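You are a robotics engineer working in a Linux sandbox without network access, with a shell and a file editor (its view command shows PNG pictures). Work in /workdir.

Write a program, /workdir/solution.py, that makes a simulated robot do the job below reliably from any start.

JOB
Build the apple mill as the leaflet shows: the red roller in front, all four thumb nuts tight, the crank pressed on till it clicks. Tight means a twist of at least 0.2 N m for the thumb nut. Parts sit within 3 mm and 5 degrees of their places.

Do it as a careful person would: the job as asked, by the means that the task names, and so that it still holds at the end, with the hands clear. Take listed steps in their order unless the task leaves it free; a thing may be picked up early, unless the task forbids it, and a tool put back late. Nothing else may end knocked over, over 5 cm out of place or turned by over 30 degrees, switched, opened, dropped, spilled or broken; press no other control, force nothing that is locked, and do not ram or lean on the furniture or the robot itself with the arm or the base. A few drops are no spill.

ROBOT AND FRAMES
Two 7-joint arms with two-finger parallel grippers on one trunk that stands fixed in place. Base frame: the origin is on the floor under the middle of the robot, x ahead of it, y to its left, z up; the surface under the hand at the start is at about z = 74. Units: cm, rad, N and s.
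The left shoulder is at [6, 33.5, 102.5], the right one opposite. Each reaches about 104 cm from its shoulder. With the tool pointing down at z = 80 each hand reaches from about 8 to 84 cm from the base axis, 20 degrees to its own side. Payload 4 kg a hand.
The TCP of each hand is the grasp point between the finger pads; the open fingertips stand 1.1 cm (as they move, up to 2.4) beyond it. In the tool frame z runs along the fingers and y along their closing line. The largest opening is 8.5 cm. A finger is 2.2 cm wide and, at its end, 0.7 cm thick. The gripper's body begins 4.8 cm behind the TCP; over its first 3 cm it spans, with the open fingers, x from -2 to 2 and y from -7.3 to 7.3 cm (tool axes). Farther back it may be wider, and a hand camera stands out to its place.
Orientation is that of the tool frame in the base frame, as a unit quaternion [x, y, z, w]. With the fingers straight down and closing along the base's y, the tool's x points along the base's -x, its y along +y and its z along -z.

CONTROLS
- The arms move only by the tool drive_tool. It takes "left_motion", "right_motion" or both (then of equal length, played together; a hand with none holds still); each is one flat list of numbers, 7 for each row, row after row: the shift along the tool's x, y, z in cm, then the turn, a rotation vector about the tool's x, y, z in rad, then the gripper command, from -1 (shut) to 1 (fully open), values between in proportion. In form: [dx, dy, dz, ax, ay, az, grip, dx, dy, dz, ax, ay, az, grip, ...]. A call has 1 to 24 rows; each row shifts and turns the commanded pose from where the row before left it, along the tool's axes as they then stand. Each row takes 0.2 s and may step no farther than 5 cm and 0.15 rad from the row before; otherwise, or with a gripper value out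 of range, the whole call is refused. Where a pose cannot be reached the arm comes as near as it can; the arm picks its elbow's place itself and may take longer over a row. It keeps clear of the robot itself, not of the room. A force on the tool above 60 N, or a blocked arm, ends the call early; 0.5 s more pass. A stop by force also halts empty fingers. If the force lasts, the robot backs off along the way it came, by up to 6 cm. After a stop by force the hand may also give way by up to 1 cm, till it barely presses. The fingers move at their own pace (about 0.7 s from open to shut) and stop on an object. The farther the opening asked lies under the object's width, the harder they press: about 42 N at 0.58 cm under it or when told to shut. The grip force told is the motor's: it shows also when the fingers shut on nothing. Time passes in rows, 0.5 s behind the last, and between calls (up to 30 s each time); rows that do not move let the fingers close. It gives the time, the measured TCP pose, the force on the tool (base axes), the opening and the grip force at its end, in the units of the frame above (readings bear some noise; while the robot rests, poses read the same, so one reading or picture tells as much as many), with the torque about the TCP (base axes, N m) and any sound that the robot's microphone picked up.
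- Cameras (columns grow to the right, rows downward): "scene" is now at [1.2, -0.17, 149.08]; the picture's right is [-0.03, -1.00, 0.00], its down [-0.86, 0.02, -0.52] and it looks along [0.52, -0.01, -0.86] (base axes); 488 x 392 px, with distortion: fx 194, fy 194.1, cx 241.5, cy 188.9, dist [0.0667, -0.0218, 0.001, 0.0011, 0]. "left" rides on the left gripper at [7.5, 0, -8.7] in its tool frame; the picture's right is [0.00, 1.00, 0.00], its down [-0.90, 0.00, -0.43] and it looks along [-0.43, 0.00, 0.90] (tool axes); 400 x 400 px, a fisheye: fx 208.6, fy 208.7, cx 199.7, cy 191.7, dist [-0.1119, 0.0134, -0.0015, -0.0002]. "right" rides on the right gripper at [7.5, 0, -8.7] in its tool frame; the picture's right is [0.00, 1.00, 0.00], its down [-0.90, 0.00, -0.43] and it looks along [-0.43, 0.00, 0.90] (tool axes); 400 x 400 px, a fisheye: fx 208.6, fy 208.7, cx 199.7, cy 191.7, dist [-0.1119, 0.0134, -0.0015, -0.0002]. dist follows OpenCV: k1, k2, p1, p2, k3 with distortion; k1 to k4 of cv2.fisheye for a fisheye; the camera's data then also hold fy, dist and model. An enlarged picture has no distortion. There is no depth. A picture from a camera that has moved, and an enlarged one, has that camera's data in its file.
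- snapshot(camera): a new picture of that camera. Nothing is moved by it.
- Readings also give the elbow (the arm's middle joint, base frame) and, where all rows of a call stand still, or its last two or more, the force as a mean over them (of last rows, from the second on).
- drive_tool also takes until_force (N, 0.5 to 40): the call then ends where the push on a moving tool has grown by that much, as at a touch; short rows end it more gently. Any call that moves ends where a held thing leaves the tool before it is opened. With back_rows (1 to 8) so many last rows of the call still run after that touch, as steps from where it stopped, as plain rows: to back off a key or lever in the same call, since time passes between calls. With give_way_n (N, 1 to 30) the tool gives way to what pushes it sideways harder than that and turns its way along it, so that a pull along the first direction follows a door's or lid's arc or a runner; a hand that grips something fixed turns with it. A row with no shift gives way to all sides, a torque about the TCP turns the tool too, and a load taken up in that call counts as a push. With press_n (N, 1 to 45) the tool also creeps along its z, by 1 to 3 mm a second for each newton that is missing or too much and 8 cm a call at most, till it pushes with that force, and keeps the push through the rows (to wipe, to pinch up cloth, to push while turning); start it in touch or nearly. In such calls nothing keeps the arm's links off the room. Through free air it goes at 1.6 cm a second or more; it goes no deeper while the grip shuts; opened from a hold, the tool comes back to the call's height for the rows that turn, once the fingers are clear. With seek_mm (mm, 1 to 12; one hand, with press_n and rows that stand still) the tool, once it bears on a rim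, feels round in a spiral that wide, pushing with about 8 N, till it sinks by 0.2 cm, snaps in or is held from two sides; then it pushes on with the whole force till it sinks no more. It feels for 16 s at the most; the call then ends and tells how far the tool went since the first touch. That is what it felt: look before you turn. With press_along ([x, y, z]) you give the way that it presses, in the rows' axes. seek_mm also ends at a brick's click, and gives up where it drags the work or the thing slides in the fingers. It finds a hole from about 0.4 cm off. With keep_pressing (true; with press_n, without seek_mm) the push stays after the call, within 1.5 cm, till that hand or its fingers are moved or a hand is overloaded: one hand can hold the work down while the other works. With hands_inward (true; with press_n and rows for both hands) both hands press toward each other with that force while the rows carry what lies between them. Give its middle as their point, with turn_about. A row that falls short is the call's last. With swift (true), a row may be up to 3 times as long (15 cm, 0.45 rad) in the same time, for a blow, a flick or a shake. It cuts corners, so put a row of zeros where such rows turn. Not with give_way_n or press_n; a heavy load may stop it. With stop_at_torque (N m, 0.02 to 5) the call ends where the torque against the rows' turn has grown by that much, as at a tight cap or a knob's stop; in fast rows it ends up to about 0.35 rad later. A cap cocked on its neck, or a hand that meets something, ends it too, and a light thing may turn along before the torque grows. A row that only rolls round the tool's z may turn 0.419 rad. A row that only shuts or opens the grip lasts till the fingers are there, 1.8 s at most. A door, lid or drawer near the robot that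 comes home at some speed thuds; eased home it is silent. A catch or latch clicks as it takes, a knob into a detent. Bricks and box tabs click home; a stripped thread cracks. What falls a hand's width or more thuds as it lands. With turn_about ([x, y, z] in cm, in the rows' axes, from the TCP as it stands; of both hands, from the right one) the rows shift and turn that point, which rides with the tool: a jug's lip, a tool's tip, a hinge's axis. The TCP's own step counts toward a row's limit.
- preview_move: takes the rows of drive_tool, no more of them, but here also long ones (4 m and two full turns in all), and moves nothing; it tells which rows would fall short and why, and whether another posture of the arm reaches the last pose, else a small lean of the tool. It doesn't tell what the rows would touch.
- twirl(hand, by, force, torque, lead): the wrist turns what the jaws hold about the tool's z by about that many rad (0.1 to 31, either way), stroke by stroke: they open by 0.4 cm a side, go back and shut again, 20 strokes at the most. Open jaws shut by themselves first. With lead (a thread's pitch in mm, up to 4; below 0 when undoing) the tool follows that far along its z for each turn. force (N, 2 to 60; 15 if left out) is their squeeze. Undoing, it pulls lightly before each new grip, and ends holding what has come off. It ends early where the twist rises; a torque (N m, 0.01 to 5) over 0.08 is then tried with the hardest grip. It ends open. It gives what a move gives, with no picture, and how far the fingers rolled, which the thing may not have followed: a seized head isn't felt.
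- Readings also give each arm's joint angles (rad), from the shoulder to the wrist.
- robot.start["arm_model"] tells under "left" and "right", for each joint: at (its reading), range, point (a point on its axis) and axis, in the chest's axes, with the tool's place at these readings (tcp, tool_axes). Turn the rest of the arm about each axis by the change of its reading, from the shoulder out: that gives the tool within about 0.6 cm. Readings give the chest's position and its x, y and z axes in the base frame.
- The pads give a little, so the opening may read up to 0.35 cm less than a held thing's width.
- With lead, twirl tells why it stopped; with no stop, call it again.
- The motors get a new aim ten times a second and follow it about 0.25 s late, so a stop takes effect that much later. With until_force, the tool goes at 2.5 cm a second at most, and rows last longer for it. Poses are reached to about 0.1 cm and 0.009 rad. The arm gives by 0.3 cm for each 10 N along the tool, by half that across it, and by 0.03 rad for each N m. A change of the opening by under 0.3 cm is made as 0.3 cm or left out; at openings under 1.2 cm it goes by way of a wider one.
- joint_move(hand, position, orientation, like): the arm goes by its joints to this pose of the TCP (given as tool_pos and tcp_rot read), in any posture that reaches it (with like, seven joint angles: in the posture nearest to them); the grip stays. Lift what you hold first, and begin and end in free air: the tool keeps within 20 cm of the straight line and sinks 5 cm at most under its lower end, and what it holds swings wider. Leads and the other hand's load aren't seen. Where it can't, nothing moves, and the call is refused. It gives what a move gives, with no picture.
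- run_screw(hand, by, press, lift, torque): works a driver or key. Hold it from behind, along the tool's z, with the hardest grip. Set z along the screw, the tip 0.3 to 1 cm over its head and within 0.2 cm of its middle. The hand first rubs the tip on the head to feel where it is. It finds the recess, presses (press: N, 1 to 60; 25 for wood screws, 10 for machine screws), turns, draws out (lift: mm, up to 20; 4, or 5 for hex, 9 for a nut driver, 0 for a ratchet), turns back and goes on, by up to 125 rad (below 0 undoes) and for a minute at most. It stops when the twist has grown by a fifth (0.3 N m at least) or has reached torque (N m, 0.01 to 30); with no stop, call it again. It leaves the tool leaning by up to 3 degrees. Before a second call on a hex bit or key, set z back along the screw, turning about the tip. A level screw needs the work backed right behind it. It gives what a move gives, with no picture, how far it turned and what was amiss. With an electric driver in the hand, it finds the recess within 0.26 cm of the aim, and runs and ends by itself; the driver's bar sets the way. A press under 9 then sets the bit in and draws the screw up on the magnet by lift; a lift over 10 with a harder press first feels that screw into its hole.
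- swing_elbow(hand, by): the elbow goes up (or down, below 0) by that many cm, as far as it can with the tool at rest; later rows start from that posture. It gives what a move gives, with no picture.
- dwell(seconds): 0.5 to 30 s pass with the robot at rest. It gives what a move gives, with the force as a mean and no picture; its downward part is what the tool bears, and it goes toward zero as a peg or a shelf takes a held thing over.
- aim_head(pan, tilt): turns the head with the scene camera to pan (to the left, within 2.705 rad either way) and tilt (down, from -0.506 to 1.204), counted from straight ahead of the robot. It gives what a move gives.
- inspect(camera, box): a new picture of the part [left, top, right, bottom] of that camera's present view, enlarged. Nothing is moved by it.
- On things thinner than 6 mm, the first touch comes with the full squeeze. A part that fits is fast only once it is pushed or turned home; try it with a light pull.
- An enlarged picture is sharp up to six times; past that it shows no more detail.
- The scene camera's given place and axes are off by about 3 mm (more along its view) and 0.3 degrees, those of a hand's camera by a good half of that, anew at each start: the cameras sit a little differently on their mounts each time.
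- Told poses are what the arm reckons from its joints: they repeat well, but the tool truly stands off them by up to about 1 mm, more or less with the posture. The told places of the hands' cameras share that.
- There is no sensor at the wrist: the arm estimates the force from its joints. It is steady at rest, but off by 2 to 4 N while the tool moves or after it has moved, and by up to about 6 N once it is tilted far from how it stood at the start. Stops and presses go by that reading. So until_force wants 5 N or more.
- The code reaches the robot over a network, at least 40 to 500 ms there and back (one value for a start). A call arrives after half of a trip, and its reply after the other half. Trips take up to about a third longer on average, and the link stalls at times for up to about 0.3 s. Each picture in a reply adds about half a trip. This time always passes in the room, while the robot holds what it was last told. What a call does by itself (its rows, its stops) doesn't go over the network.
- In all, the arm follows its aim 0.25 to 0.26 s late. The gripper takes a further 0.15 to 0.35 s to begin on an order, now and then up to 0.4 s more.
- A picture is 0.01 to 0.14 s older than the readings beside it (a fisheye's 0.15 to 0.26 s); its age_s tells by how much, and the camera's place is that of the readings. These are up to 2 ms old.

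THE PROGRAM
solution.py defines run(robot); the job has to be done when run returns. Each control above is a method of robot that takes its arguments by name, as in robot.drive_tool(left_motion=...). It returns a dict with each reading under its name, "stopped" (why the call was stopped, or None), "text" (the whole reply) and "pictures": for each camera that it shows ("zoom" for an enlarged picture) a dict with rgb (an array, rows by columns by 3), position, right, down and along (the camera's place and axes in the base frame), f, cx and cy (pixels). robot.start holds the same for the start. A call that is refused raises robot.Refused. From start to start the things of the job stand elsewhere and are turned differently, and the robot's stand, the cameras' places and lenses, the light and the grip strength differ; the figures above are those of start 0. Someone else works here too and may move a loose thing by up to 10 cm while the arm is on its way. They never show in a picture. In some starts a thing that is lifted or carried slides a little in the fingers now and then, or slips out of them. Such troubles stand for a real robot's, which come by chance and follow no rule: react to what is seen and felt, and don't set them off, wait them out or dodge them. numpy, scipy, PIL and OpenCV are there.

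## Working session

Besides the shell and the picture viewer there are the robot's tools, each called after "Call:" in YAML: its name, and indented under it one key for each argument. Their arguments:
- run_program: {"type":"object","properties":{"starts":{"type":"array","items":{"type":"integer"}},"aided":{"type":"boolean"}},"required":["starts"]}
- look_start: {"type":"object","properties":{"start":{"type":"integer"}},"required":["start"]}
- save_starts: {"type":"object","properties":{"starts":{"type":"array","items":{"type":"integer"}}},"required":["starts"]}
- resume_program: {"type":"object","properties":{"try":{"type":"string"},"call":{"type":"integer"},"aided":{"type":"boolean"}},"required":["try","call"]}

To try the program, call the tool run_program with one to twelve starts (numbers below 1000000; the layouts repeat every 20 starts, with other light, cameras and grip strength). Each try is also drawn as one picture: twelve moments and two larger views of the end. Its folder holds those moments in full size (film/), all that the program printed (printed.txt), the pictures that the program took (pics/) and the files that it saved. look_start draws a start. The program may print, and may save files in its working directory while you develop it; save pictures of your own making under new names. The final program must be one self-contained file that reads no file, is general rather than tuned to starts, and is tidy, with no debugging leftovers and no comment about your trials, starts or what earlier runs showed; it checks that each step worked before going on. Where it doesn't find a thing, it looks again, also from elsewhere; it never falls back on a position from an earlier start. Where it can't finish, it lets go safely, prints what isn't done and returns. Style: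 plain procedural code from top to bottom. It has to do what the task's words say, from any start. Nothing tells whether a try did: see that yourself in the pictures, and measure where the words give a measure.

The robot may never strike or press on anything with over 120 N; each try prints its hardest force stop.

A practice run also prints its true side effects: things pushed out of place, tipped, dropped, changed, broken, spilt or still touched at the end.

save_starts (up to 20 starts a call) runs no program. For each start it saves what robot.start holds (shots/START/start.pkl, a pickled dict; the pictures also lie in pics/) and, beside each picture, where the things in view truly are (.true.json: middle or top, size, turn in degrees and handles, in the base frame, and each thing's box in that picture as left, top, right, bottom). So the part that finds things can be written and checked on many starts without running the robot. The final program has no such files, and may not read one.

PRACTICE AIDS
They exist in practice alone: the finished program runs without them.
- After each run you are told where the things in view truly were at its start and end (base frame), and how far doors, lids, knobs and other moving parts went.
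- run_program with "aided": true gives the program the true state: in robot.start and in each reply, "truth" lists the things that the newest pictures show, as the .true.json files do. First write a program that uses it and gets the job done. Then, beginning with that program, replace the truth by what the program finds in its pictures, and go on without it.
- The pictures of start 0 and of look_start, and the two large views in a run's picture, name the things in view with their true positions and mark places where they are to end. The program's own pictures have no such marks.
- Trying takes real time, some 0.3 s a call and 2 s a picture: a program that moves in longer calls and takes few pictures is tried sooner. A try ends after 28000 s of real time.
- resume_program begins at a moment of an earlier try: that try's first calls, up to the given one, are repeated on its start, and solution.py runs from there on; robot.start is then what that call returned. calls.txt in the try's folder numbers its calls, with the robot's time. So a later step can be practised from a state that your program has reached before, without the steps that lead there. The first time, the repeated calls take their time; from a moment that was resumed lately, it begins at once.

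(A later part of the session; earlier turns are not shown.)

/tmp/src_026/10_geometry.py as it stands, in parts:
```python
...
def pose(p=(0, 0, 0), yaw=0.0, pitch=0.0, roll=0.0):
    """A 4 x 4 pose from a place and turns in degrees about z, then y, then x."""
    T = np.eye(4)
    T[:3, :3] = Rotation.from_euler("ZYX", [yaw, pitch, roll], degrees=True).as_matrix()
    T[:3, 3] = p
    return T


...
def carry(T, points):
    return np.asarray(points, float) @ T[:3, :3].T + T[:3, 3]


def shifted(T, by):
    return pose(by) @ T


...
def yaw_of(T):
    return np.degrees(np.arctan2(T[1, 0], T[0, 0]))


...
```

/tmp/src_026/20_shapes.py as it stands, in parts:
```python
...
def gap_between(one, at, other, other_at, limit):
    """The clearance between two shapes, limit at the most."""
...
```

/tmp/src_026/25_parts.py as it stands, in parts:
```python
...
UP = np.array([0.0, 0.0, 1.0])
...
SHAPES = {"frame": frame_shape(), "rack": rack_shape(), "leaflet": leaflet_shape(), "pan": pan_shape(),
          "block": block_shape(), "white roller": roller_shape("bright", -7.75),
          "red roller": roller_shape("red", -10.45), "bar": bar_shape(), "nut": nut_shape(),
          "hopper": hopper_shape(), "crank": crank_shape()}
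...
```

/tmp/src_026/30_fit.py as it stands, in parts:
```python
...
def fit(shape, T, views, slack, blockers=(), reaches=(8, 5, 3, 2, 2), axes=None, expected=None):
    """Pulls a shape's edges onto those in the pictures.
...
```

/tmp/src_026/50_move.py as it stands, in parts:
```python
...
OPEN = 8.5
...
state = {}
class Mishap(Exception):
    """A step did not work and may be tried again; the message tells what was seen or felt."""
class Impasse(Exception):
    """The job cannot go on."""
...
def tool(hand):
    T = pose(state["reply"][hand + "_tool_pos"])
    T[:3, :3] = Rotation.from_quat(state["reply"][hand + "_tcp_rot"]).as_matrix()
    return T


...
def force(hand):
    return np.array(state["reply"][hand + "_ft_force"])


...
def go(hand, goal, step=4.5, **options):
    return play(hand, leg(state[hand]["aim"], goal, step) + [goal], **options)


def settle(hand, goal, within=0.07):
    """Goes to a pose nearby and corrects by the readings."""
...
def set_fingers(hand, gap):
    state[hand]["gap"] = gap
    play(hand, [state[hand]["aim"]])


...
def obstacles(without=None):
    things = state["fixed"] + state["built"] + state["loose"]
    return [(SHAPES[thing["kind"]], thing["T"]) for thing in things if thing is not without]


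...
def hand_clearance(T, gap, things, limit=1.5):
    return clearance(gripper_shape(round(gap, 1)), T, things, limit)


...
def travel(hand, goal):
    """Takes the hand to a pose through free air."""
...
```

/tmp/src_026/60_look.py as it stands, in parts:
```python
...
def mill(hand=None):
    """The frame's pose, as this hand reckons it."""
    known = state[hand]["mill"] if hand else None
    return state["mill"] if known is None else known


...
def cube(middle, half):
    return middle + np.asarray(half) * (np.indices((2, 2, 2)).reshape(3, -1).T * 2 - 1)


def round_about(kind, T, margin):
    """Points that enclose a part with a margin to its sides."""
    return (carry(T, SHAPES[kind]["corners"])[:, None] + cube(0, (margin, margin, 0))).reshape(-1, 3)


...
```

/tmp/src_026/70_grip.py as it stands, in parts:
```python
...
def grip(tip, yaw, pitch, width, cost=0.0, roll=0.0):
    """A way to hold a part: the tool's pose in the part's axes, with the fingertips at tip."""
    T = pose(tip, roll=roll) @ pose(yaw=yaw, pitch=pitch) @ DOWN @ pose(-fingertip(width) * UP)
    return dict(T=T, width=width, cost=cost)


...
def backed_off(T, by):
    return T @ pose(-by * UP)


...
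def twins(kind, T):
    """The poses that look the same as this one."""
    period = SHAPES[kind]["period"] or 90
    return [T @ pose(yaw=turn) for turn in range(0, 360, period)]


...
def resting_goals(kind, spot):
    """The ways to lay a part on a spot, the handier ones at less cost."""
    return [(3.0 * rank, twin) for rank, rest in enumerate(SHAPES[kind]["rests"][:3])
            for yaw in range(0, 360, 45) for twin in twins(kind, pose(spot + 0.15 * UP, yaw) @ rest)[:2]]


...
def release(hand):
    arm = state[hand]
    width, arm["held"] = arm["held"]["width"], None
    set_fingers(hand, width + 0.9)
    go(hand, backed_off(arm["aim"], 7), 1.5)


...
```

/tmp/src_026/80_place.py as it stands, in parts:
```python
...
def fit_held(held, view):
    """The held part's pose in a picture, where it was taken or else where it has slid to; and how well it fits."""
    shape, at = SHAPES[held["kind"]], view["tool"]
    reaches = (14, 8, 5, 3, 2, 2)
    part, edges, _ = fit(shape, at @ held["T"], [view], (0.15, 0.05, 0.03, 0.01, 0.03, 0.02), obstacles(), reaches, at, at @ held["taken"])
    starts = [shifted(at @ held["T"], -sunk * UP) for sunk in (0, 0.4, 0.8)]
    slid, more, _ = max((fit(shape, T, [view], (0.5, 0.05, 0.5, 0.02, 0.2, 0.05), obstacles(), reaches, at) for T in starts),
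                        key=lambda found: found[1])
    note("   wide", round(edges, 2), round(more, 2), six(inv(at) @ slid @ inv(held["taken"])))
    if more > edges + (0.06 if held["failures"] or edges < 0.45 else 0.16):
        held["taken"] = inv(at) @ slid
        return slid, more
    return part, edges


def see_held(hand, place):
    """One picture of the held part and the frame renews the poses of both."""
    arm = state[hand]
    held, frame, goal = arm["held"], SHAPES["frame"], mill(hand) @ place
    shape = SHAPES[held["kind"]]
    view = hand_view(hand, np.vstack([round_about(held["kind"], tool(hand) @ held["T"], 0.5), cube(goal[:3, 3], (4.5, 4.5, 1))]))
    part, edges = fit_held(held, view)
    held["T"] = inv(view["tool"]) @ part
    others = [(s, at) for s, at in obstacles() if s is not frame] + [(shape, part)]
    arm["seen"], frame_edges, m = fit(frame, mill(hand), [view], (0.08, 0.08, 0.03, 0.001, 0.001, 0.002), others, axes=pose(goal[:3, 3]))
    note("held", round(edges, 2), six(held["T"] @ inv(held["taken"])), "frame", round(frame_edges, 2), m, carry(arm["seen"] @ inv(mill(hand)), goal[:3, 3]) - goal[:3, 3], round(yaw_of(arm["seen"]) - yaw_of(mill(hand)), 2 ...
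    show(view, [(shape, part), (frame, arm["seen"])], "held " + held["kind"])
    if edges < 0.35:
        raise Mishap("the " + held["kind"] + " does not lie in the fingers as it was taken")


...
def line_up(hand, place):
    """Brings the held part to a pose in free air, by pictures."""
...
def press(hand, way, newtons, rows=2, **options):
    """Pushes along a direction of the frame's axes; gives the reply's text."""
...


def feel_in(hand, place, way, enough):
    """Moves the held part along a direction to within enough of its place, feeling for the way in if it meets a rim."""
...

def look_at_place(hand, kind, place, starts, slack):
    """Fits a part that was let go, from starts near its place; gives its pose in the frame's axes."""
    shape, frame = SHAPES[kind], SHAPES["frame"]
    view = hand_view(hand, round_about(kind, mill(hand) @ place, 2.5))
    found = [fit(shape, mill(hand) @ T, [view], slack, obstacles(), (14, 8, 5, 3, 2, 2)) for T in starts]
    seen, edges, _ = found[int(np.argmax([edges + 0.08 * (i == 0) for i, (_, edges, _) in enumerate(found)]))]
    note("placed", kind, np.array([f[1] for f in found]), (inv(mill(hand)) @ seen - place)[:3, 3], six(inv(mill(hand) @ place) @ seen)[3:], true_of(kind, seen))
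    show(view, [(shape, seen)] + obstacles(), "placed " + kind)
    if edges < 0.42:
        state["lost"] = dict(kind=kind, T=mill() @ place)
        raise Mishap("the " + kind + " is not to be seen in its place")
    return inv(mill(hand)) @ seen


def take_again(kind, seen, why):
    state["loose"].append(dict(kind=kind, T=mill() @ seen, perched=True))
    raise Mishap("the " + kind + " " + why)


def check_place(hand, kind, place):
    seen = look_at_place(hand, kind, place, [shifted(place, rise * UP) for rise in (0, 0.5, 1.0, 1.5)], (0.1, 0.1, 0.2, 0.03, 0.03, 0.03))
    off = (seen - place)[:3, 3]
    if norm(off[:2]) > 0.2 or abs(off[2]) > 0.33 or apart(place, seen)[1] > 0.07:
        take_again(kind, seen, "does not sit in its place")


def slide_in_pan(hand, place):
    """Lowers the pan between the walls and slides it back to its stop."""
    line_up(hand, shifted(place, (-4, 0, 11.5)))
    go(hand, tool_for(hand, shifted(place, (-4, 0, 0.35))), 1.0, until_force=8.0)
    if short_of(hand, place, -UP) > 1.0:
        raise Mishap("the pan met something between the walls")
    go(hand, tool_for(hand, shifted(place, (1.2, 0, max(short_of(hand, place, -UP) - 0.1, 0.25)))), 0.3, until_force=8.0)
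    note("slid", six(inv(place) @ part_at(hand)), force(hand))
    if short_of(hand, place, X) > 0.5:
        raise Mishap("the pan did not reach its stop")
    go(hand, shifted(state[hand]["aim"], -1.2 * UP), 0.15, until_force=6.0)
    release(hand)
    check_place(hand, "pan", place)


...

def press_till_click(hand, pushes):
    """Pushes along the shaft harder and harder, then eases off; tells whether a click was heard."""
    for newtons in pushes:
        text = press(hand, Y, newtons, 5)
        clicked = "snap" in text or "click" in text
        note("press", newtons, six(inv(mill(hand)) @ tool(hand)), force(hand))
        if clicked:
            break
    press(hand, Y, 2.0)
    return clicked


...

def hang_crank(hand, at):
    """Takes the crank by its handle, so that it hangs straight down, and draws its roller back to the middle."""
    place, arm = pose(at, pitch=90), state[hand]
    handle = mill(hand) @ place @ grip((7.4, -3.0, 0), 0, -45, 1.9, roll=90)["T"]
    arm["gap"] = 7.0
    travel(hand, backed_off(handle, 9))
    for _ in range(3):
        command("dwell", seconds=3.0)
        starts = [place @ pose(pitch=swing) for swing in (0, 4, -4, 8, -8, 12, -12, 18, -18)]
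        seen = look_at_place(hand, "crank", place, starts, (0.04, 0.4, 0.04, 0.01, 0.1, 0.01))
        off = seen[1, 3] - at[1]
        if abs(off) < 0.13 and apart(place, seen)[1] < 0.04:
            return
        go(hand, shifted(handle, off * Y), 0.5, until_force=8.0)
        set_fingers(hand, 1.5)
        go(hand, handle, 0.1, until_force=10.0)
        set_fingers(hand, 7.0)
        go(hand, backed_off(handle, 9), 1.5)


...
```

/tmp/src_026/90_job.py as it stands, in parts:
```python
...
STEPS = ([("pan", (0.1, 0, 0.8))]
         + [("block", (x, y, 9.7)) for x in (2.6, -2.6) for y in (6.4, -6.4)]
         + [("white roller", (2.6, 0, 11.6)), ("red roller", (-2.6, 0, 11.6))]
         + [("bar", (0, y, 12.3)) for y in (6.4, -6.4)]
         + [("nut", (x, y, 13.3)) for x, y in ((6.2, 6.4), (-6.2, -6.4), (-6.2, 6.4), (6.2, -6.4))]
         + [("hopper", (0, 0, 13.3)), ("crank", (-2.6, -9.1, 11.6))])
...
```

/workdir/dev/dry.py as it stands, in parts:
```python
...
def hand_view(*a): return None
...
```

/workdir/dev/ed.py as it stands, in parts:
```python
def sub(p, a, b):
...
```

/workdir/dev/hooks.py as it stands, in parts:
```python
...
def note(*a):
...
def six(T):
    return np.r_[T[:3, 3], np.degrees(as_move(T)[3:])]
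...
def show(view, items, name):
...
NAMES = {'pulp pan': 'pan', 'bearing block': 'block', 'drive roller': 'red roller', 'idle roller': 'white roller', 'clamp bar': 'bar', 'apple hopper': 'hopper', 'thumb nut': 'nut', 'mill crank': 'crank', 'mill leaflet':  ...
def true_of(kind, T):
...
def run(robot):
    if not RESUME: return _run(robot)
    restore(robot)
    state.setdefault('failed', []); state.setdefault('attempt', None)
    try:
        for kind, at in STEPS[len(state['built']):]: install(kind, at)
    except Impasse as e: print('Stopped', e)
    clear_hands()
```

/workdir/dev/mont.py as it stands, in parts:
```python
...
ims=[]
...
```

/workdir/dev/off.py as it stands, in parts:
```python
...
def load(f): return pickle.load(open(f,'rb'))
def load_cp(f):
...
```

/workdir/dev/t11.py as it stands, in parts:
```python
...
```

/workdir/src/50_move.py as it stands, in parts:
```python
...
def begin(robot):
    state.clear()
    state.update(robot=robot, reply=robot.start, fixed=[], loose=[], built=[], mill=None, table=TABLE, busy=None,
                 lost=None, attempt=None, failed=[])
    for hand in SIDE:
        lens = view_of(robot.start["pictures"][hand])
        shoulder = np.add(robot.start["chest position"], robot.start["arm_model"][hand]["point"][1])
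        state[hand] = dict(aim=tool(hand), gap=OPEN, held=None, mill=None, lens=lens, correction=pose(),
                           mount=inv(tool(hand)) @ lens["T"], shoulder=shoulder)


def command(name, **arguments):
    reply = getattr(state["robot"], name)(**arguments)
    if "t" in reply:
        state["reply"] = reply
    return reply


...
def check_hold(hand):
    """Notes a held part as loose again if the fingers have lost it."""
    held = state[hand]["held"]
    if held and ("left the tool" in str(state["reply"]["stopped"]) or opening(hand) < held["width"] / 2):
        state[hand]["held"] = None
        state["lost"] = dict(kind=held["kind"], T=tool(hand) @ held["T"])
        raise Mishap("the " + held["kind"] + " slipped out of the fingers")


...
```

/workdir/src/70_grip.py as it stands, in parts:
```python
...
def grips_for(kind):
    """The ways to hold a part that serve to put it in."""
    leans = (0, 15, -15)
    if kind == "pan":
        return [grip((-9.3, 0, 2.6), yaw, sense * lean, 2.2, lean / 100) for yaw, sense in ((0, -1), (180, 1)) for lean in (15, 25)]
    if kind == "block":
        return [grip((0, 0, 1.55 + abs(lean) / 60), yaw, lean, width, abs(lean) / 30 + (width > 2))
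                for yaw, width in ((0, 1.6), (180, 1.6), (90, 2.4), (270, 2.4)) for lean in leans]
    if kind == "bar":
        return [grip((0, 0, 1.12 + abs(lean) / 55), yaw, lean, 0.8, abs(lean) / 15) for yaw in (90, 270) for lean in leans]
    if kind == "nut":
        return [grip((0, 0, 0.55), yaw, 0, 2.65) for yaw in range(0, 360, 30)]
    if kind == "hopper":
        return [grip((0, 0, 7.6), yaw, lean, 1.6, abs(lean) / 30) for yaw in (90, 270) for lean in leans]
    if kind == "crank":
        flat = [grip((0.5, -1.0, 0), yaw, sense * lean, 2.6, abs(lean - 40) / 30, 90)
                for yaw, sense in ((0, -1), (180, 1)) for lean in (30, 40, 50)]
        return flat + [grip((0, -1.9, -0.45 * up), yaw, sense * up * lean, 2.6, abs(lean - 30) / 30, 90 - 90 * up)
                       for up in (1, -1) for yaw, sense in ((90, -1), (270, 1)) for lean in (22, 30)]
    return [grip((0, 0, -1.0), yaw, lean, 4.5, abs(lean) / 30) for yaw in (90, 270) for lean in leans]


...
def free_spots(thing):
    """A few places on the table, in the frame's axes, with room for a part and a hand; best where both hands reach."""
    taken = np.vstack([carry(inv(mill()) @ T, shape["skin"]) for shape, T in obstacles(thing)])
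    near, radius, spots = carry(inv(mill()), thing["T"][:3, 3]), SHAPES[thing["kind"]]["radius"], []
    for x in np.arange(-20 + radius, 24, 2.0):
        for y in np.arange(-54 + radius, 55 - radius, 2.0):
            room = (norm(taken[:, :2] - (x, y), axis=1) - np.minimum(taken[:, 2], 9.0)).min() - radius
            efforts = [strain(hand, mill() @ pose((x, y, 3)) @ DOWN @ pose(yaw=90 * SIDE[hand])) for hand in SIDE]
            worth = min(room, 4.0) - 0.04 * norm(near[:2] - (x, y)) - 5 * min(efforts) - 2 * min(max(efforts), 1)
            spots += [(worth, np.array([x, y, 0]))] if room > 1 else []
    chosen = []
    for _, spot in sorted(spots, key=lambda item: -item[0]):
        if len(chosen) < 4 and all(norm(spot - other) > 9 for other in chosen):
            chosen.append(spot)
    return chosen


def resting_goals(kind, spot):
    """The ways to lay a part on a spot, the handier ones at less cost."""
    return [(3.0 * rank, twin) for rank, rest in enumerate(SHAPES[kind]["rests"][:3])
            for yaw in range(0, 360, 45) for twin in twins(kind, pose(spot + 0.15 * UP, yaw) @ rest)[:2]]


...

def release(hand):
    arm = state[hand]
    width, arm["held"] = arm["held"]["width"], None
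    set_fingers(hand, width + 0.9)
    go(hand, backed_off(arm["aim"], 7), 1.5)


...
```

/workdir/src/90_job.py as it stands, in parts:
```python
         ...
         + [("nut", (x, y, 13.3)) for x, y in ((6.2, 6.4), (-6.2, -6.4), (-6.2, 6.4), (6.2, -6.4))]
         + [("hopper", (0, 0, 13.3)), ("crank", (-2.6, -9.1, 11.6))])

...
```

```bash
cd /workdir && python3 dev/mont.py /tmp/m.jpg 2 1 0 runs/026_start13/505_heldcrank.jpg runs/026_start13/525_placedcrank.jpg runs/026_start3/546_heldcrank.jpg runs/026_start5/565_heldcrank.jpg; ls runs/026_start3/pics | tail; ls runs/026_start3/film
```

```text
579_zoom.json
579_zoom.png
587_zoom.json
587_zoom.png
591_zoom.json
591_zoom.png
597_zoom.json
597_zoom.png
603_zoom.json
603_zoom.png
00_0s.png
01_57s.png
02_97s.png
03_154s.png
04_217s.png
05_304s.png
06_433s.png
07_629s.png
08_940s.png
09_1243s.png
10_1498s.png
11_1695s.png
```

View /tmp/m.jpg

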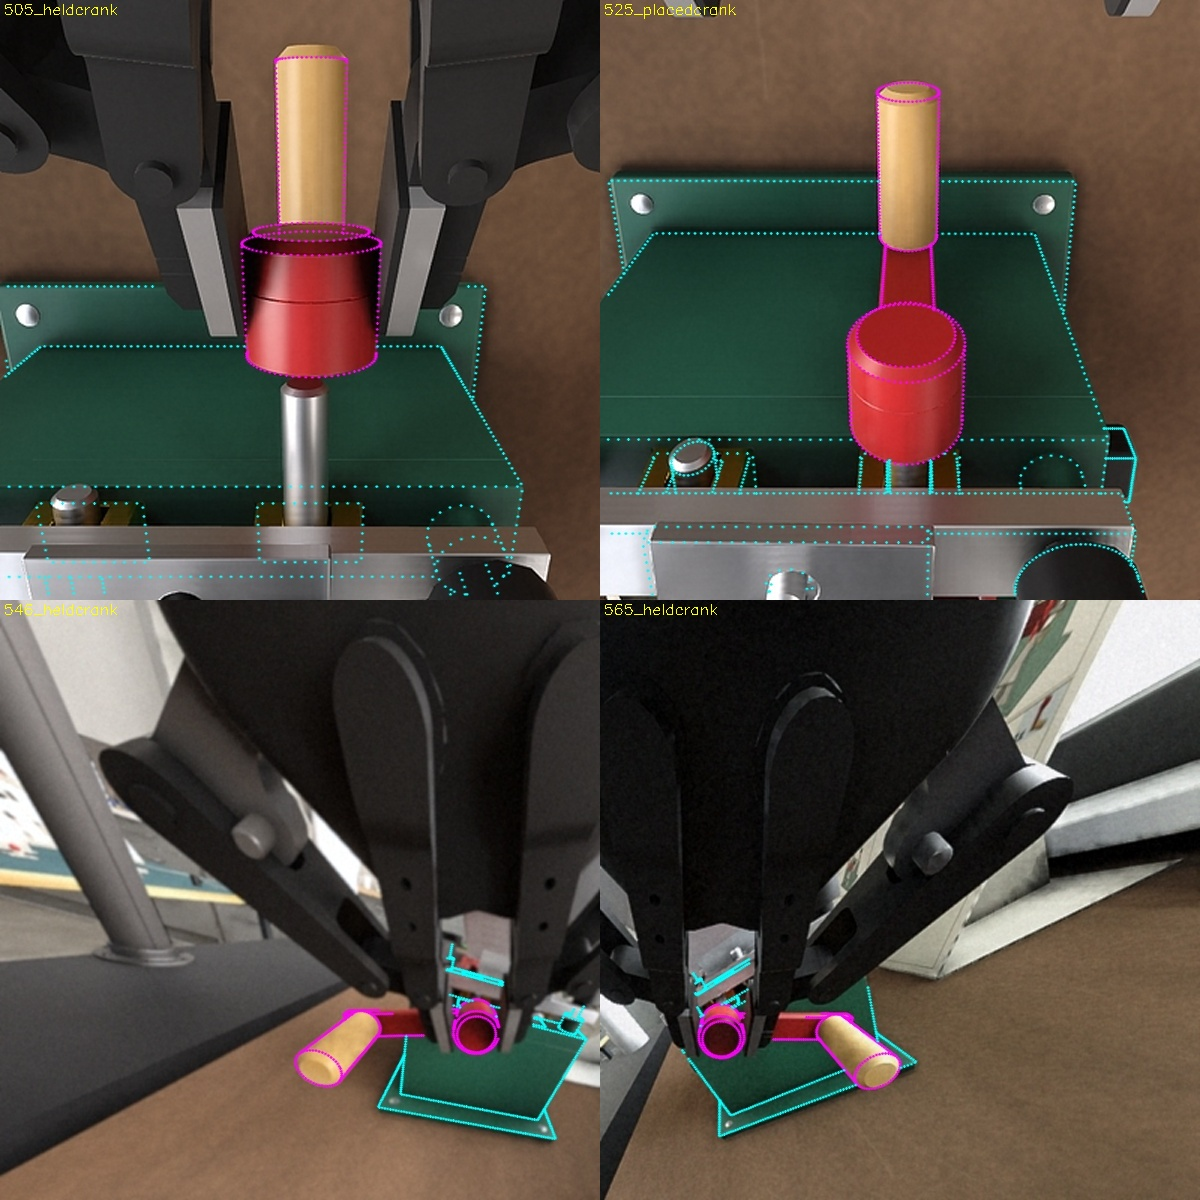

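```bash
cd /workdir && grep -H "left the tool" runs/02[0-6]_start*/log.txt | cut -c1-170; grep -H -c "slipped" runs/02[0-6]_start*/log.txt | grep -v ":0"; for s in 0 3 5 8 13 14 17 19; do grep -h "placed " runs/026_start$s/log.txt | awk '{k=$3; if ($3=="red"||$3=="white") {v=$5} else {v=$4}; gsub(/\[/,"",v); if (!(k in m) || v<m[k]) m[k]=v} END {for (k in m) printf "%s %s; ", k, m[k]; print ""}'; done
```

```text
runs/020_start1/log.txt:[239|456]     drive_tool | stopped in row 5 (right hand): the held thing left the tool; the commanded pose is now the measured one
runs/020_start3/log.txt:[167|308]     drive_tool | stopped in row 5 (right hand): the held thing left the tool; the commanded pose is now the measured one
runs/020_start6/log.txt:[218|406]     drive_tool | heard: thud / stopped in row 5 (right hand): the held thing left the tool; the commanded pose is now the measured one
runs/020_start6/log.txt:[229|425]     drive_tool | heard: thud / stopped in row 4 (right hand): the held thing left the tool; the commanded pose is now the measured one
runs/026_start0/log.txt:[273|483]     drive_tool | stopped in row 6 (right hand): the held thing left the tool; the commanded pose is now the measured one
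runs/026_start13/log.txt:[251|530]     drive_tool | stopped in row 6 (right hand): the held thing left the tool; the commanded pose is now the measured one
runs/026_start3/log.txt:[497|1571]     drive_tool | heard: thud / stopped in row 13 (right hand): the held thing left the tool; the commanded pose is now the measured one
runs/026_start3/log.txt:[527|1634]     drive_tool | stopped in row 5 (right hand): the held thing left the tool; the commanded pose is now the measured one
runs/026_start5/log.txt:[295|552]     drive_tool | stopped in row 6 (right hand): the held thing left the tool; the commanded pose is now the measured one
runs/026_start5/log.txt:[444|1169]     drive_tool | heard: thud / stopped in row 10 (left hand): the held thing left the tool; the commanded pose is now the measured one
runs/020_start1/log.txt:1
runs/020_start3/log.txt:1
runs/020_start6/log.txt:2
runs/026_start0/log.txt:1
runs/026_start13/log.txt:1
runs/026_start3/log.txt:2
runs/026_start5/log.txt:2
pan 0.74; hopper 0.92; nut 0.75; block 0.84; red 0.79; white 0.69; crank 0.65; bar 0.89; 
pan 0.67; hopper 0.78; nut 0.73; block 0.83; red 0.77; white 0.58; bar 0.82; 
pan 0.57; hopper 0.76; nut 0.75; block 0.83; red 0.79; white 0.57; bar 0.89; 
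pan 0.7; hopper 0.7; nut 0.75; block 0.81; red 0.79; white 0.63; crank 0.66; bar 0.88; 
pan 0.7; hopper 0.73; nut 0.67; block 0.85; red 0.76; white 0.63; crank 0.69; bar 0.94; 
pan 0.58; hopper 0.78; nut 0.69; block 0.82; red 0.81; white 0.64; crank 0.61; bar 0.92; 
pan 0.6; hopper 0.69; nut 0.78; block 0.88; red 0.79; white 0.65; crank 0.58; bar 0.93; 
pan 0.71; hopper 0.67; nut 0.68; block 0.83; red 0.8; white 0.73; crank 0.52; bar 0.78; 
```

```bash
cd /workdir && for r in 020_start1 020_start3 020_start6 026_start0 026_start13 026_start5; do echo == $r; grep -v joint_move runs/$r/log.txt | grep -B4 -A4 "left the tool" | cut -c1-150; done; grep -l "left the tool" runs/0[01]*/printed.txt runs/0[01]*/log.txt 2>/dev/null
```

```text
== 020_start1
[231|438] CHECKPOINT red roller
[231|438] plan bar right  [   0.      0.      3.52  127.28 -127.28   -0.  ] 3.2 -3.7
[235|448] look bar [0.67 0.67] [0.03 0.01 0.12 0.   0.   0.26]
[238|455] gripped 0.81 0.8 [-0.04  0.03  0.01  0.    0.   -0.17]
[239|456]     drive_tool | stopped in row 5 (right hand): the held thing left the tool; the commanded pose is now the measured one
[239|456] MISHAP the bar slipped out of the fingers
[243|461] found bar 0.95 [ 45.49 -24.67  73.96   0.    -0.     3.09]
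[243|461] plan bar right  [   0.      0.      3.52  127.28 -127.28   -0.  ] 3.2 -3.7
[246|466] look bar [0.66 0.66] [ 0.02 -0.03  0.12 -0.    0.    0.01]
== 020_start3
[160|293] CHECKPOINT block
[160|293] plan block right  [ -0.62   0.     4.11   0.   165.     0.  ] 4.0 -2.2
[163|299] look block [0.59 0.59 0.58 0.53] [-0.14 -0.09 -0.01 -0.   -0.   -1.36]
[166|306] gripped 1.6 1.6 [ 0.09 -0.05  0.16  0.1   0.33 -0.41]
[167|308]     drive_tool | stopped in row 5 (right hand): the held thing left the tool; the commanded pose is now the measured one
[167|308] MISHAP the block slipped out of the fingers
[170|314] found block 0.58 [31.85 28.31 74.   -0.    0.   16.88]
[170|314] plan block right  [ -0.62   0.     4.11   0.   165.     0.  ] 4.0 -2.2
[173|320] look block [0.52 0.52 0.41 0.41] [-0.06  0.03 -0.02 -0.    0.   -6.41]
== 020_start6
[209|384] CHECKPOINT bar
[209|384] plan bar right  [   0.      0.62    3.71  119.27 -119.27   15.7 ] 3.2 -1.8
[213|395] look bar [0.92 0.92] [-0.07 -0.06  0.08  0.    0.   -0.22]
[216|402] gripped 0.79 0.8 [ 0.04 -0.03  0.04  0.22 -0.13 -0.18]
[218|406]     drive_tool | heard: thud / stopped in row 5 (right hand): the held thing left the tool; the commanded pose is now the measured one
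[218|406] MISHAP the bar slipped out of the fingers
[221|410] found bar 0.97 [ 71.4  -14.34  73.91  -0.     0.    49.77]
[221|410] plan bar right  [   0.      0.62    3.71  119.27 -119.27   15.7 ] 3.2 -2.3
[224|414] look bar [0.89 0.89] [-0.02  0.03  0.08  0.    0.   -0.14]
[227|422] gripped 0.79 0.8 [-0.    0.    0.01  0.11 -0.09 -0.12]
[229|425]     drive_tool | heard: thud / stopped in row 4 (right hand): the held thing left the tool; the commanded pose is now the measured one
[229|425] MISHAP the bar slipped out of the fingers
[232|429] found bar 0.96 [ 71.31 -14.33  73.91   0.     0.    55.03]
[232|429] plan bar right  [   0.      0.62    3.71  119.27 -119.27   15.7 ] 3.2 -2.3
[235|433] look bar [0.91 0.91] [ 0.02  0.01  0.08  0.    0.   -0.  ]
== 026_start0
[259|456] CHECKPOINT bar
[259|456] plan bar right  [   0.      0.      3.52  127.28 -127.28   -0.  ] 3.2 -3.3
[268|474] look bar [0.71 0.71] [ 0.11 -0.13 -0.01  0.   -0.   -0.28]
[272|482] gripped 0.81 0.8 [ 0.01 -0.07 -0.08  0.09  0.24  0.04]
[273|483]     drive_tool | stopped in row 6 (right hand): the held thing left the tool; the commanded pose is now the measured one
[273|483] MISHAP the bar slipped out of the fingers
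[278|490] found bar 0.93 [ 62.34 -20.21  73.94  -0.    -0.    -4.21]
[278|490] plan bar right  [   0.      0.      3.52  127.28 -127.28   -0.  ] 3.2 -3.8
[285|504] look bar [0.76 0.76] [ 0.02 -0.   -0.01  0.   -0.    0.07]
== 026_start13
[236|491] CHECKPOINT red roller
[236|491] plan bar right  [   0.      0.      3.52  127.28 -127.28   -0.  ] 3.2 -3.3
[247|520] look bar [0.71 0.71] [-0.02 -0.01  0.01 -0.    0.    0.04]
[250|528] gripped 0.8 0.8 [ 0.03  0.01  0.08  0.   -0.16  0.02]
[251|530]     drive_tool | stopped in row 6 (right hand): the held thing left the tool; the commanded pose is now the measured one
[251|530] MISHAP the bar slipped out of the fingers
[256|538] found bar 0.91 [ 52.8  -30.14  74.04   0.     0.    -0.36]
[256|538] plan bar right  [  0.     0.     3.52 127.28 127.28   0.  ] 3.2 -3.8
[262|552] look bar [0.75 0.75] [-0.   -0.04  0.02 -0.   -0.    0.  ]
== 026_start5
[281|518] CHECKPOINT red roller
[281|518] plan bar right  [   0.      0.      3.52  127.28 -127.28   -0.  ] 3.2 -3.4
[291|543] look bar [0.66 0.66] [-0.09  0.08 -0.07  0.    0.    0.36]
[294|550] gripped 0.81 0.8 [ 0.01  0.01  0.01 -0.02 -0.16  0.29]
[295|552]     drive_tool | stopped in row 6 (right hand): the held thing left the tool; the commanded pose is now the measured one
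[295|552] MISHAP the bar slipped out of the fingers
[300|559] found bar 0.93 [ 61.76 -31.09  74.05  -0.     0.   167.39]
[300|559] plan bar right  [  0.     0.     3.52 127.28 127.28   0.  ] 3.2 -3.9
[307|574] look bar [0.77 0.77] [-0.01 -0.06 -0.07 -0.   -0.    0.06]
--
[425|1127] plan nut left  [  0.    0.    2.9   0.  180.    0. ] 5.05 -2.5
[437|1157] look nut [0.61 0.61 0.26 0.1 ] [-0.    0.02  0.   -0.    0.   -0.  ]
[440|1164] gripped 2.66 2.65 [-0.01  0.04  0.05 -0.   -0.    0.01]
[443|1166]    wide 0.58 0.62 [-0.01  0.02  0.1  -0.17 -0.51  0.  ]
[444|1169]     drive_tool | heard: thud / stopped in row 10 (left hand): the held thing left the tool; the commanded pose is now the measured one
[444|1169] MISHAP the nut slipped out of the fingers
[449|1176] found nut 0.51 [ 33.79 -21.09  74.05   0.    -0.     0.  ]
[449|1176] plan nut left  [  0.    0.    2.9   0.  180.    0. ] 5.05 -3.0
[453|1185] look nut [0.59 0.59 0.25 0.1 ] [-0.08  0.03 -0.    0.    0.    0.  ]
runs/011_start0/printed.txt
```

```bash
cd /workdir && python3 - <<'E'
import json,glob
f=sorted(glob.glob('shots/0/pics/*scene*.true.json'))[0]
d=json.load(open(f)); print(type(d)); 
t=d['things'] if isinstance(d,dict) else d
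for x in t[:4]: print(x)
print([x['name'] for x in t]); print([k for k in d] if isinstance(d,dict) else '')
E
cat runs/026_start0/printed.txt | tail -5; cat > /tmp/t.py <<'E'
exec(open('/workdir/dev/off.py').read())
load_cp(glob.glob('/workdir/runs/026_start15/cp_*ready.bin')[0])
place=pose(STEPS[0][1])
for lean in (5,10,15,25):
  for yaw,s in ((0,-1),(180,1)):
    g=grip((-9.3,0,2.6),yaw,s*lean,2.2)
    for dx in (-0.8,-1.5,-4):
        print(lean,yaw,dx,np.array([hand_clearance(mill()@shifted(place,(dx,0,z))@g['T'],2.2,obstacles()[:1],3) for z in (0.35,2,4,6,8,10,11.5)]))
E
python3 /tmp/t.py
```

```text
<class 'dict'>
{'name': 'pulp pan', 'centre': [42.9, 48.1, 76.5], 'size': [9.6, 17.5, 5.0], 'yaw': 82.0, 'tilt': 0, 'foot_top_z': [74.0, 79.0], 'box': [98, 176, 140, 219]}
{'name': 'bearing block', 'centre': [29.3, 6.8, 75.3], 'size': [1.6, 2.4, 2.6], 'yaw': 75.0, 'tilt': 0, 'foot_top_z': [74.0, 76.6], 'box': [219, 221, 225, 230]}
{'name': 'bearing block', 'centre': [57.8, 21.9, 75.3], 'size': [1.6, 2.4, 2.6], 'yaw': 111.0, 'tilt': 0, 'foot_top_z': [74.0, 76.6], 'box': [188, 165, 194, 173]}
{'name': 'bearing block', 'centre': [33.9, 18.7, 75.3], 'size': [1.6, 2.4, 2.6], 'yaw': 157.0, 'tilt': 0, 'foot_top_z': [74.0, 76.6], 'box': [189, 212, 197, 219]}
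['pulp pan', 'bearing block', 'bearing block', 'bearing block', 'bearing block', 'drive roller', 'idle roller', 'clamp bar', 'clamp bar', 'apple hopper', 'thumb nut', 'thumb nut', 'thumb nut', 'thumb nut', 'mill crank', 'mill leaflet']
['time_s', 'things']
The apple mill is built.
5 0 -0.8 [1.28 1.3  1.4  2.39 2.65 2.98 3.  ]
5 0 -1.5 [1.93 1.99 2.01 2.39 2.65 3.   3.  ]
5 0 -4 [3 3 3 3 3 3 3]
5 180 -0.8 [1.28 1.3  1.4  2.39 2.65 2.98 3.  ]
5 180 -1.5 [1.93 1.99 2.01 2.39 2.65 3.   3.  ]
5 180 -4 [3 3 3 3 3 3 3]
10 0 -0.8 [1.75 1.75 1.75 2.39 2.65 2.95 3.  ]
10 0 -1.5 [2.39 2.39 2.39 2.39 2.65 3.   3.  ]
10 0 -4 [3 3 3 3 3 3 3]
10 180 -0.8 [1.75 1.75 1.75 2.39 2.65 2.95 3.  ]
10 180 -1.5 [2.39 2.39 2.39 2.39 2.65 3.   3.  ]
10 180 -4 [3 3 3 3 3 3 3]
15 0 -0.8 [2.08 2.08 2.08 2.39 2.65 2.92 3.  ]
15 0 -1.5 [2.65 2.65 2.65 2.65 2.65 3.   3.  ]
15 0 -4 [3 3 3 3 3 3 3]
15 180 -0.8 [2.08 2.08 2.08 2.39 2.65 2.92 3.  ]
15 180 -1.5 [2.65 2.65 2.65 2.65 2.65 3.   3.  ]
15 180 -4 [3 3 3 3 3 3 3]
25 0 -0.8 [2.51 2.63 2.61 2.65 2.65 2.93 3.  ]
25 0 -1.5 [2.6  2.65 2.65 2.65 2.65 3.   3.  ]
25 0 -4 [3 3 3 3 3 3 3]
25 180 -0.8 [2.51 2.63 2.61 2.65 2.65 2.93 3.  ]
25 180 -1.5 [2.6  2.65 2.65 2.65 2.65 3.   3.  ]
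25 180 -4 [3 3 3 3 3 3 3]
```

```bash
cd /workdir && cat > /tmp/e1.py <<'E'
import sys; sys.path.insert(0,'/workdir/dev')
from ed import sub
# pan grips and spots
sub('70', '''[grip((-9.3, 0, 2.6), yaw, sense * lean, 2.2, lean / 100) for yaw, sense in ((0, -1), (180, 1)) for lean in (15, 25)]''',
 '''[grip((-9.3, 0, 2.6), yaw, sense * lean, 2.2, lean / 100)
                for yaw, sense in ((0, -1), (180, 1)) for lean in (5, 10, 15, 25)]''')
sub('70', '''    near, radius, spots = carry(inv(mill()), thing["T"][:3, 3]), SHAPES[thing["kind"]]["radius"], []
''','''    near, radius, spots = carry(inv(mill()), thing["T"][:3, 3]), min(SHAPES[thing["kind"]]["radius"], 8.0), []
''')
sub('70', '''def resting_goals(kind, spot):
    """The ways to lay a part on a spot, the handier ones at less cost."""
    return [(3.0 * rank, twin) for rank, rest in enumerate(SHAPES[kind]["rests"][:3])
            for yaw in range(0, 360, 45) for twin in twins(kind, pose(spot + 0.15 * UP, yaw) @ rest)[:2]]
''','''def resting_goals(thing, spot):
    """The ways to lay a part on a spot clear of all else, the handier ones at less cost."""
    shape, around = SHAPES[thing["kind"]], obstacles(thing)
    goals = [(3.0 * rank, twin) for rank, rest in enumerate(shape["rests"][:3])
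             for yaw in range(0, 360, 45) for twin in twins(thing["kind"], pose(spot + 0.15 * UP, yaw) @ rest)[:2]]
    return [(cost, T) for cost, T in goals if all(gap_between(shape, mill() @ T, other, at, 1.0) >= 1.0 for other, at in around)]
''')
sub('70','resting_goals(kind, spot)\n','resting_goals(thing, spot)\n')
sub('70','''def release(hand):
    arm = state[hand]
    width, arm["held"] = arm["held"]["width"], None
    set_fingers(hand, width + 0.9)
    go(hand, backed_off(arm["aim"], 7), 1.5)
''','''def release(hand, width):
    state[hand]["held"] = None
    set_fingers(hand, width + 0.9)
    go(hand, backed_off(state[hand]["aim"], 7), 1.5)
''')
sub('70','''        release(hand)
        state["lost"] = thing''','''        release(hand, plan["width"])
        state["lost"] = thing''')
sub('70','''    release(hand)
    perched''','''    release(hand, held["width"])
    perched''')
sub('90','''            release(hand)
''','''            release(hand, arm["held"]["width"])
''')
# held fit, frame fit
sub('80','''    part, edges, _ = fit(shape, at @ held["T"], [view], (0.15, 0.05, 0.03, 0.01, 0.03, 0.02), obstacles(), reaches, at, at @ held["taken"])
''','''    slack = (0.15, 0.02, 0.03, 0.001, 0.002, 0.001) if held["kind"] == "pan" else (0.15, 0.05, 0.03, 0.01, 0.03, 0.02)
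    part, edges, _ = fit(shape, at @ held["T"], [view], slack, obstacles(), reaches, at, at @ held["taken"])
''')
sub('80','''def see_held(hand, place):
    """One picture of the held part and the frame renews the poses of both."""
    arm = state[hand]
    held, frame, goal = arm["held"], SHAPES["frame"], mill(hand) @ place
    shape = SHAPES[held["kind"]]
    view = hand_view(hand, np.vstack([round_about(held["kind"], tool(hand) @ held["T"], 0.5), cube(goal[:3, 3], (4.5, 4.5, 1))]))
    part, edges = fit_held(held, view)
    held["T"] = inv(view["tool"]) @ part
    others = [(s, at) for s, at in obstacles() if s is not frame] + [(shape, part)]
    arm["seen"], frame_edges, m = fit(frame, mill(hand), [view], (0.08, 0.08, 0.03, 0.001, 0.001, 0.002), others, axes=pose(goal[:3, 3]))
    note("held", round(edges, 2), six(held["T"] @ inv(held["taken"])), "frame", round(frame_edges, 2), m, carry(arm["seen"] @ inv(mill(hand)), goal[:3, 3]) - goal[:3, 3], round(yaw_of(arm["seen"]) - yaw_of(mill(hand)), 2), true_of(held["kind"], part))
    show(view, [(shape, part), (frame, arm["seen"])], "held " + held["kind"])
''','''def see_frame(hand, view, kind, part):
    """Renews the frame's pose from the picture that shows a part, so that the two can be compared exactly."""
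    frame = SHAPES["frame"]
    others = [(shape, at) for shape, at in obstacles() if shape is not frame] + [(SHAPES[kind], part)]
    state[hand]["seen"] = fit(frame, mill(hand), [view], (0.08, 0.08, 0.03, 0.001, 0.001, 0.002), others, axes=pose(part[:3, 3]))[0]
    note("   frame", carry(state[hand]["seen"] @ inv(mill(hand)), part[:3, 3]) - part[:3, 3])


def see_held(hand, place):
    """One picture of the held part and the frame renews the poses of both."""
    held, goal = state[hand]["held"], mill(hand) @ place
    view = hand_view(hand, np.vstack([round_about(held["kind"], tool(hand) @ held["T"], 0.5), cube(goal[:3, 3], (4.5, 4.5, 1))]))
    part, edges = fit_held(held, view)
    held["T"] = inv(view["tool"]) @ part
    see_frame(hand, view, held["kind"], part)
    note("held", round(edges, 2), six(held["T"] @ inv(held["taken"])), true_of(held["kind"], part))
    show(view, [(SHAPES[held["kind"]], part), (SHAPES["frame"], state[hand]["seen"])], "held " + held["kind"])
''')
a=open('/workdir/src/80_place.py').read()
i=a.index('def look_at_place'); j=a.index('def take_again')
a=a[:i]+'''def look_at_place(hand, kind, place, starts, slack):
    """Fits a part that was let go, if need be also from farther back; gives its pose in the frame's axes."""
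    shape, here = SHAPES[kind], state[hand]["aim"]
    for back in (0, 8):
        if back:
            go(hand, backed_off(here, back))
        view = hand_view(hand, round_about(kind, mill(hand) @ place, 3.0))
        if back:
            go(hand, here, 2.0)
        found = [fit(shape, mill(hand) @ T, [view], slack, obstacles(), (14, 8, 5, 3, 2, 2)) for T in starts]
        part, edges, _ = found[int(np.argmax([edges + 0.08 * (i == 0) for i, (_, edges, _) in enumerate(found)]))]
        see_frame(hand, view, kind, part)
        note("placed", kind, np.array([f[1] for f in found]), (inv(state[hand]["seen"]) @ part - place)[:3, 3], six(inv(state[hand]["seen"] @ place) @ part)[3:], true_of(kind, part))
        show(view, [(shape, part)] + obstacles(), "placed " + kind)
        if edges > 0.42:
            return inv(state[hand]["seen"]) @ part
    state["lost"] = dict(kind=kind, T=mill() @ place)
    raise Mishap("the " + kind + " is not to be seen in its place")


'''+a[j:]
open('/workdir/src/80_place.py','w').write(a)
sub('80','''def check_place(hand, kind, place):
    seen =''','''def let_go_and_check(hand, kind, place):
    release(hand, state[hand]["held"]["width"])
    if hand_clearance(state[hand]["aim"], OPEN, obstacles() + [(SHAPES[kind], mill() @ place)]) > 1.0:
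        set_fingers(hand, OPEN)
    seen =''')
sub('80','''    release(hand)
    check_place(hand, "pan", place)''','''    let_go_and_check(hand, "pan", place)''')
sub('80','''    release(hand)
    check_place(hand, kind, place)''','''    let_go_and_check(hand, kind, place)''')
sub('80','(-4, 0, 11.5)','(-1.5, 0, 11.5)')
sub('80','(-4, 0, 0.35)','(-1.5, 0, 0.35)')
a=open('/workdir/src/80_place.py').read()
i=a.index('def press_till_click'); j=a.index('def hang_crank')
a=a[:i]+'''def press_till_click(hand):
    """Pushes along the shaft harder and harder, till a click is heard or the fingers slide; then eases off."""
    start = tool(hand)
    for newtons in (16.0, 24.0, 32.0, 39.0, 45.0, 45.0):
        if not state["clicked"] and (tool(hand) - start)[:3, 3] @ mill()[:3, 1] < 0.8:
            press(hand, Y, newtons, 5)
            note("press", newtons, six(inv(mill(hand)) @ tool(hand)), force(hand))
    press(hand, Y, 2.0)


def push_crank_home(hand, place):
    """Pushes on the end of the crank's hub with shut fingers, which cannot slide past it."""
    touch = mill(hand) @ pose(place[:3, 3], pitch=90) @ grip((0.78, -3.2, 0), 0, -45, 0.0, roll=90)["T"]
    before = shifted(touch, -2.0 * mill()[:3, 1])
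    state[hand]["gap"] = 0.0
    travel(hand, backed_off(before, 6))
    for _ in range(3):
        settle(hand, before, 0.15)
        if not go(hand, shifted(touch, 1.0 * mill()[:3, 1]), 0.3, until_force=8.0)["stopped"]:
            state["lost"] = dict(kind="crank", T=mill() @ place)
            raise Mishap("the crank is no longer on its shaft")
        press_till_click(hand)
        go(hand, before, 1.0)
        if state["clicked"]:
            return
    raise Impasse("the crank did not click")


def press_on_crank(hand, place):
    """Slides the crank onto the shaft and presses till it clicks."""
    line_up(hand, shifted(place, -2.2 * Y))
    state["clicked"] = False
    feel_in(hand, place, Y, 0.35)
    state[hand]["held"] = None
    press_till_click(hand)
    release(hand, 3.3)
    if not state["clicked"]:
        push_crank_home(hand, place)


'''+a[j:]
open('/workdir/src/80_place.py','w').write(a)
sub('80','if abs(off) < 0.13 and','if abs(off) < 0.11 and')
sub('50','''        state["reply"] = reply
''','''        state["reply"] = reply
        state["clicked"] |= "snap" in reply["text"] or "click" in reply["text"]
''')
sub('50','lost=None, attempt=None, failed=[])','lost=None, attempt=None, failed=[], clicked=False)')
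sub('50','''        state["lost"] = dict(kind=held["kind"], T=tool(hand) @ held["T"])
''','''        if held["perched"]:
            state["loose"].append(dict(kind=held["kind"], T=shifted(mill() @ held["lay"], -0.15 * UP), perched=True))
        else:
            state["lost"] = dict(kind=held["kind"], T=tool(hand) @ held["T"])
''')
sub('50','''"""Notes a held part as loose again if the fingers have lost it."""''','''"""Notes where to look first for a held part if the fingers have lost it."""''')
sub('90','(-2.6, -9.1, 11.6)','(-2.6, -9.17, 11.6)')
E
python3 /tmp/e1.py && cat >> dev/hooks.py <<'E'
_begin = begin
_clear_hands = clear_hands
def clear_hands():
    _clear_hands()
    r = state['robot'].snapshot(camera='scene')
    tr = r.get('truth')
    if not tr: return
    tr = tr['things'] if isinstance(tr, dict) else tr
    F = np.r_[np.round(mill()[:2, 3] + 0.0), 74.0]
    nominal = {'pan': [(-2.2, 0, 3.3)], 'block': [(x, y, 11.0) for x in (2.6, -2.6) for y in (6.4, -6.4)], 'white roller': [(2.6, 0, 11.6)], 'red roller': [(-2.6, -1.35, 11.6)],
               'bar': [(0, y, 13.4) for y in (6.4, -6.4)], 'nut': [(x, y, 14.2) for x in (6.2, -6.2) for y in (6.4, -6.4)], 'hopper': [(0, 0, 18.1)], 'crank': [(-2.6, -12.0, 8.2)]}
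    out = []
    for t in tr:
        k = NAMES.get(t['name'])
        if k in nominal:
            e = min((np.array(t['centre']) - F - n for n in nominal[k]), key=norm)
            if norm(e) > 0.12 or k in ('crank', 'red roller', 'pan'): out.append('%s %s y%g t%g' % (k, e, t['yaw'], t['tilt']))
    note('FINAL', len(tr), '; '.join(out))
E
sed -i "s/state.setdefault('failed', \[\]);/state.setdefault('clicked', False); state.setdefault('failed', []);/" dev/hooks.py; grep -n "truth" dev/hooks.py | head -3; python3 dev/t11.py 12 | sed -n 2p; cat dev/dry.py | head -70
```

```text
13:    extra = [l for l in r['text'].split('\n') if not any(l.startswith(p) for p in ('t:', 'left_', 'right_', 'chest', 'head pan', 'taken', 'left joints', 'right joints', 'truth')) and 'times; it has' not in l]
44:    tr = DEV.get('truth')
54:    if r.get('truth'): DEV['truth'] = r['truth']['things'] if isinstance(r['truth'], dict) else r['truth']
11.889814969123783 [array([-2., 46.,  0.]), array([ 22., -24.,   0.])]
# kinematic dry run of the planning: python3 dev/dry.py seed cp_files...
import sys
exec(open('/workdir/dev/off.py').read())
def checkpoint(n): pass
def show(*a): pass
LOG=[]
def note(*a): LOG.append(' '.join(map(str,a)))
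class Robot:
    class Refused(Exception): pass
def put(hand,T,prev=None):
    r=state['reply']; r[hand+'_tool_pos']=T[:3,3].copy(); r[hand+'_tcp_rot']=Rotation.from_matrix(T[:3,:3]).as_quat()
    q=posture(hand,T)[1]
    if prev is not None: q[6]=np.unwrap([prev,q[6]])[1]
    if abs(q[6])>3.5: LOG.append('WARN j7 %.2f'%q[6])
    r[hand+'_joint angles']=q; r[hand+'_ft_force']=np.zeros(3)
def play(hand,poses,**o):
    for T in poses:
        put(hand,T,joints(hand)[6]); state['reply']['t']+=0.2
        if strain(hand,T)>1.1: LOG.append('WARN strain %.2f %s'%(strain(hand,T),six(T)))
    state[hand]['aim']=poses[-1]
    state['reply'][hand+'_finger_gap']=state[hand]['gap'] or DEV.get('width',0)
    return dict(stopped=None,text='snap')
def move_joints(hand,T,like):
    LOG.append('WARN joint move'); put(hand,T); state[hand]['aim']=T; return True
_plan_for=plan_for
def plan_for(thing,goals):
    p=_plan_for(thing,goals)
    if p: DEV['width']=p['width']
    return p
def look_again(hand,thing): return True
def hand_view(*a): return None
def fit_held(*a): return None,1
def see_held(hand,place): state[hand]['seen']=mill(hand)
def feel_in(hand,place,way,enough): go(hand,tool_for(hand,place))
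def check_place(*a): pass
def look_at_place(hand,kind,place,*a): return place
def search(kind,near): LOG.append('WARN search'); state['loose'].append(DEV['last'])
_forget=forget
def forget(t): DEV['last']=t; _forget(t)
def turn_nut(hand,by,torque):
    state[hand].update(gap=4.0,held=None); state['reply'][hand+'_finger_gap']=4.0; return 'rose to the torque'
def command(name,**k): return dict(text='',stopped=None)
def jog(kind,rng):
    """moves one loose part of this kind by up to 10 cm, maybe tipped"""
    c=[t for t in state['loose'] if t['kind']==kind and not t.get('perched')]
    if not c: return
    t=c[rng.integers(len(c))]; sh=SHAPES[kind]
    for _ in range(50):
        a=rng.uniform(0,6.28); d=rng.uniform(3,10)
        rest=sh['rests'][rng.integers(len(sh['rests']))] if rng.random()<0.3 else None
        p=t['T'][:3,3]+d*np.array([np.cos(a),np.sin(a),0])
        T=pose(p,rng.uniform(-30,30))@pose(-t['T'][:3,3])@t['T'] if rest is None else pose(np.r_[p[:2],state['table']],rng.uniform(0,360))@rest
        x,y,_=carry(inv(mill()),p)
        if p[0]>26 and abs(p[1])<55 and all(gap_between(sh,T,o,at,1.0)>=1.0 for o,at in obstacles(t)):
            t['T']=T; LOG.append('JOG %s %s'%(kind,six(T))); return
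seed=int(sys.argv[1])
for f in sys.argv[2:]:
    load_cp(f); LOG.clear(); rng=np.random.default_rng([seed,sum(map(ord,f))])
    state.update(robot=Robot,reply=dict(t=0),failed=[],attempt=None)
    for h in SIDE: put(h,state[h]['aim']); state['reply'][h+'_finger_gap']=8.5
    t0=time.time(); res='ok'; slow=0
    try:
        for kind,at in STEPS:
            if seed and rng.random()<0.7: jog(kind,rng)
            t1=time.time(); install(kind,at); slow=max(slow,time.time()-t1)
        clear_hands()
    except Impasse as e: res='FAIL %s %s'%(kind,e)
    print(f.split('/')[1],seed,res,'cpu %.0f max %.0f'%(time.time()-t0,slow),'asides',sum('aside' in l for l in LOG),flush=True)
    out=[l for l in LOG if l.startswith(('WARN','MISHAP'))]
    for l in (LOG[-12:] if res!='ok' else out[:4]): print('     ',l[:150])
```

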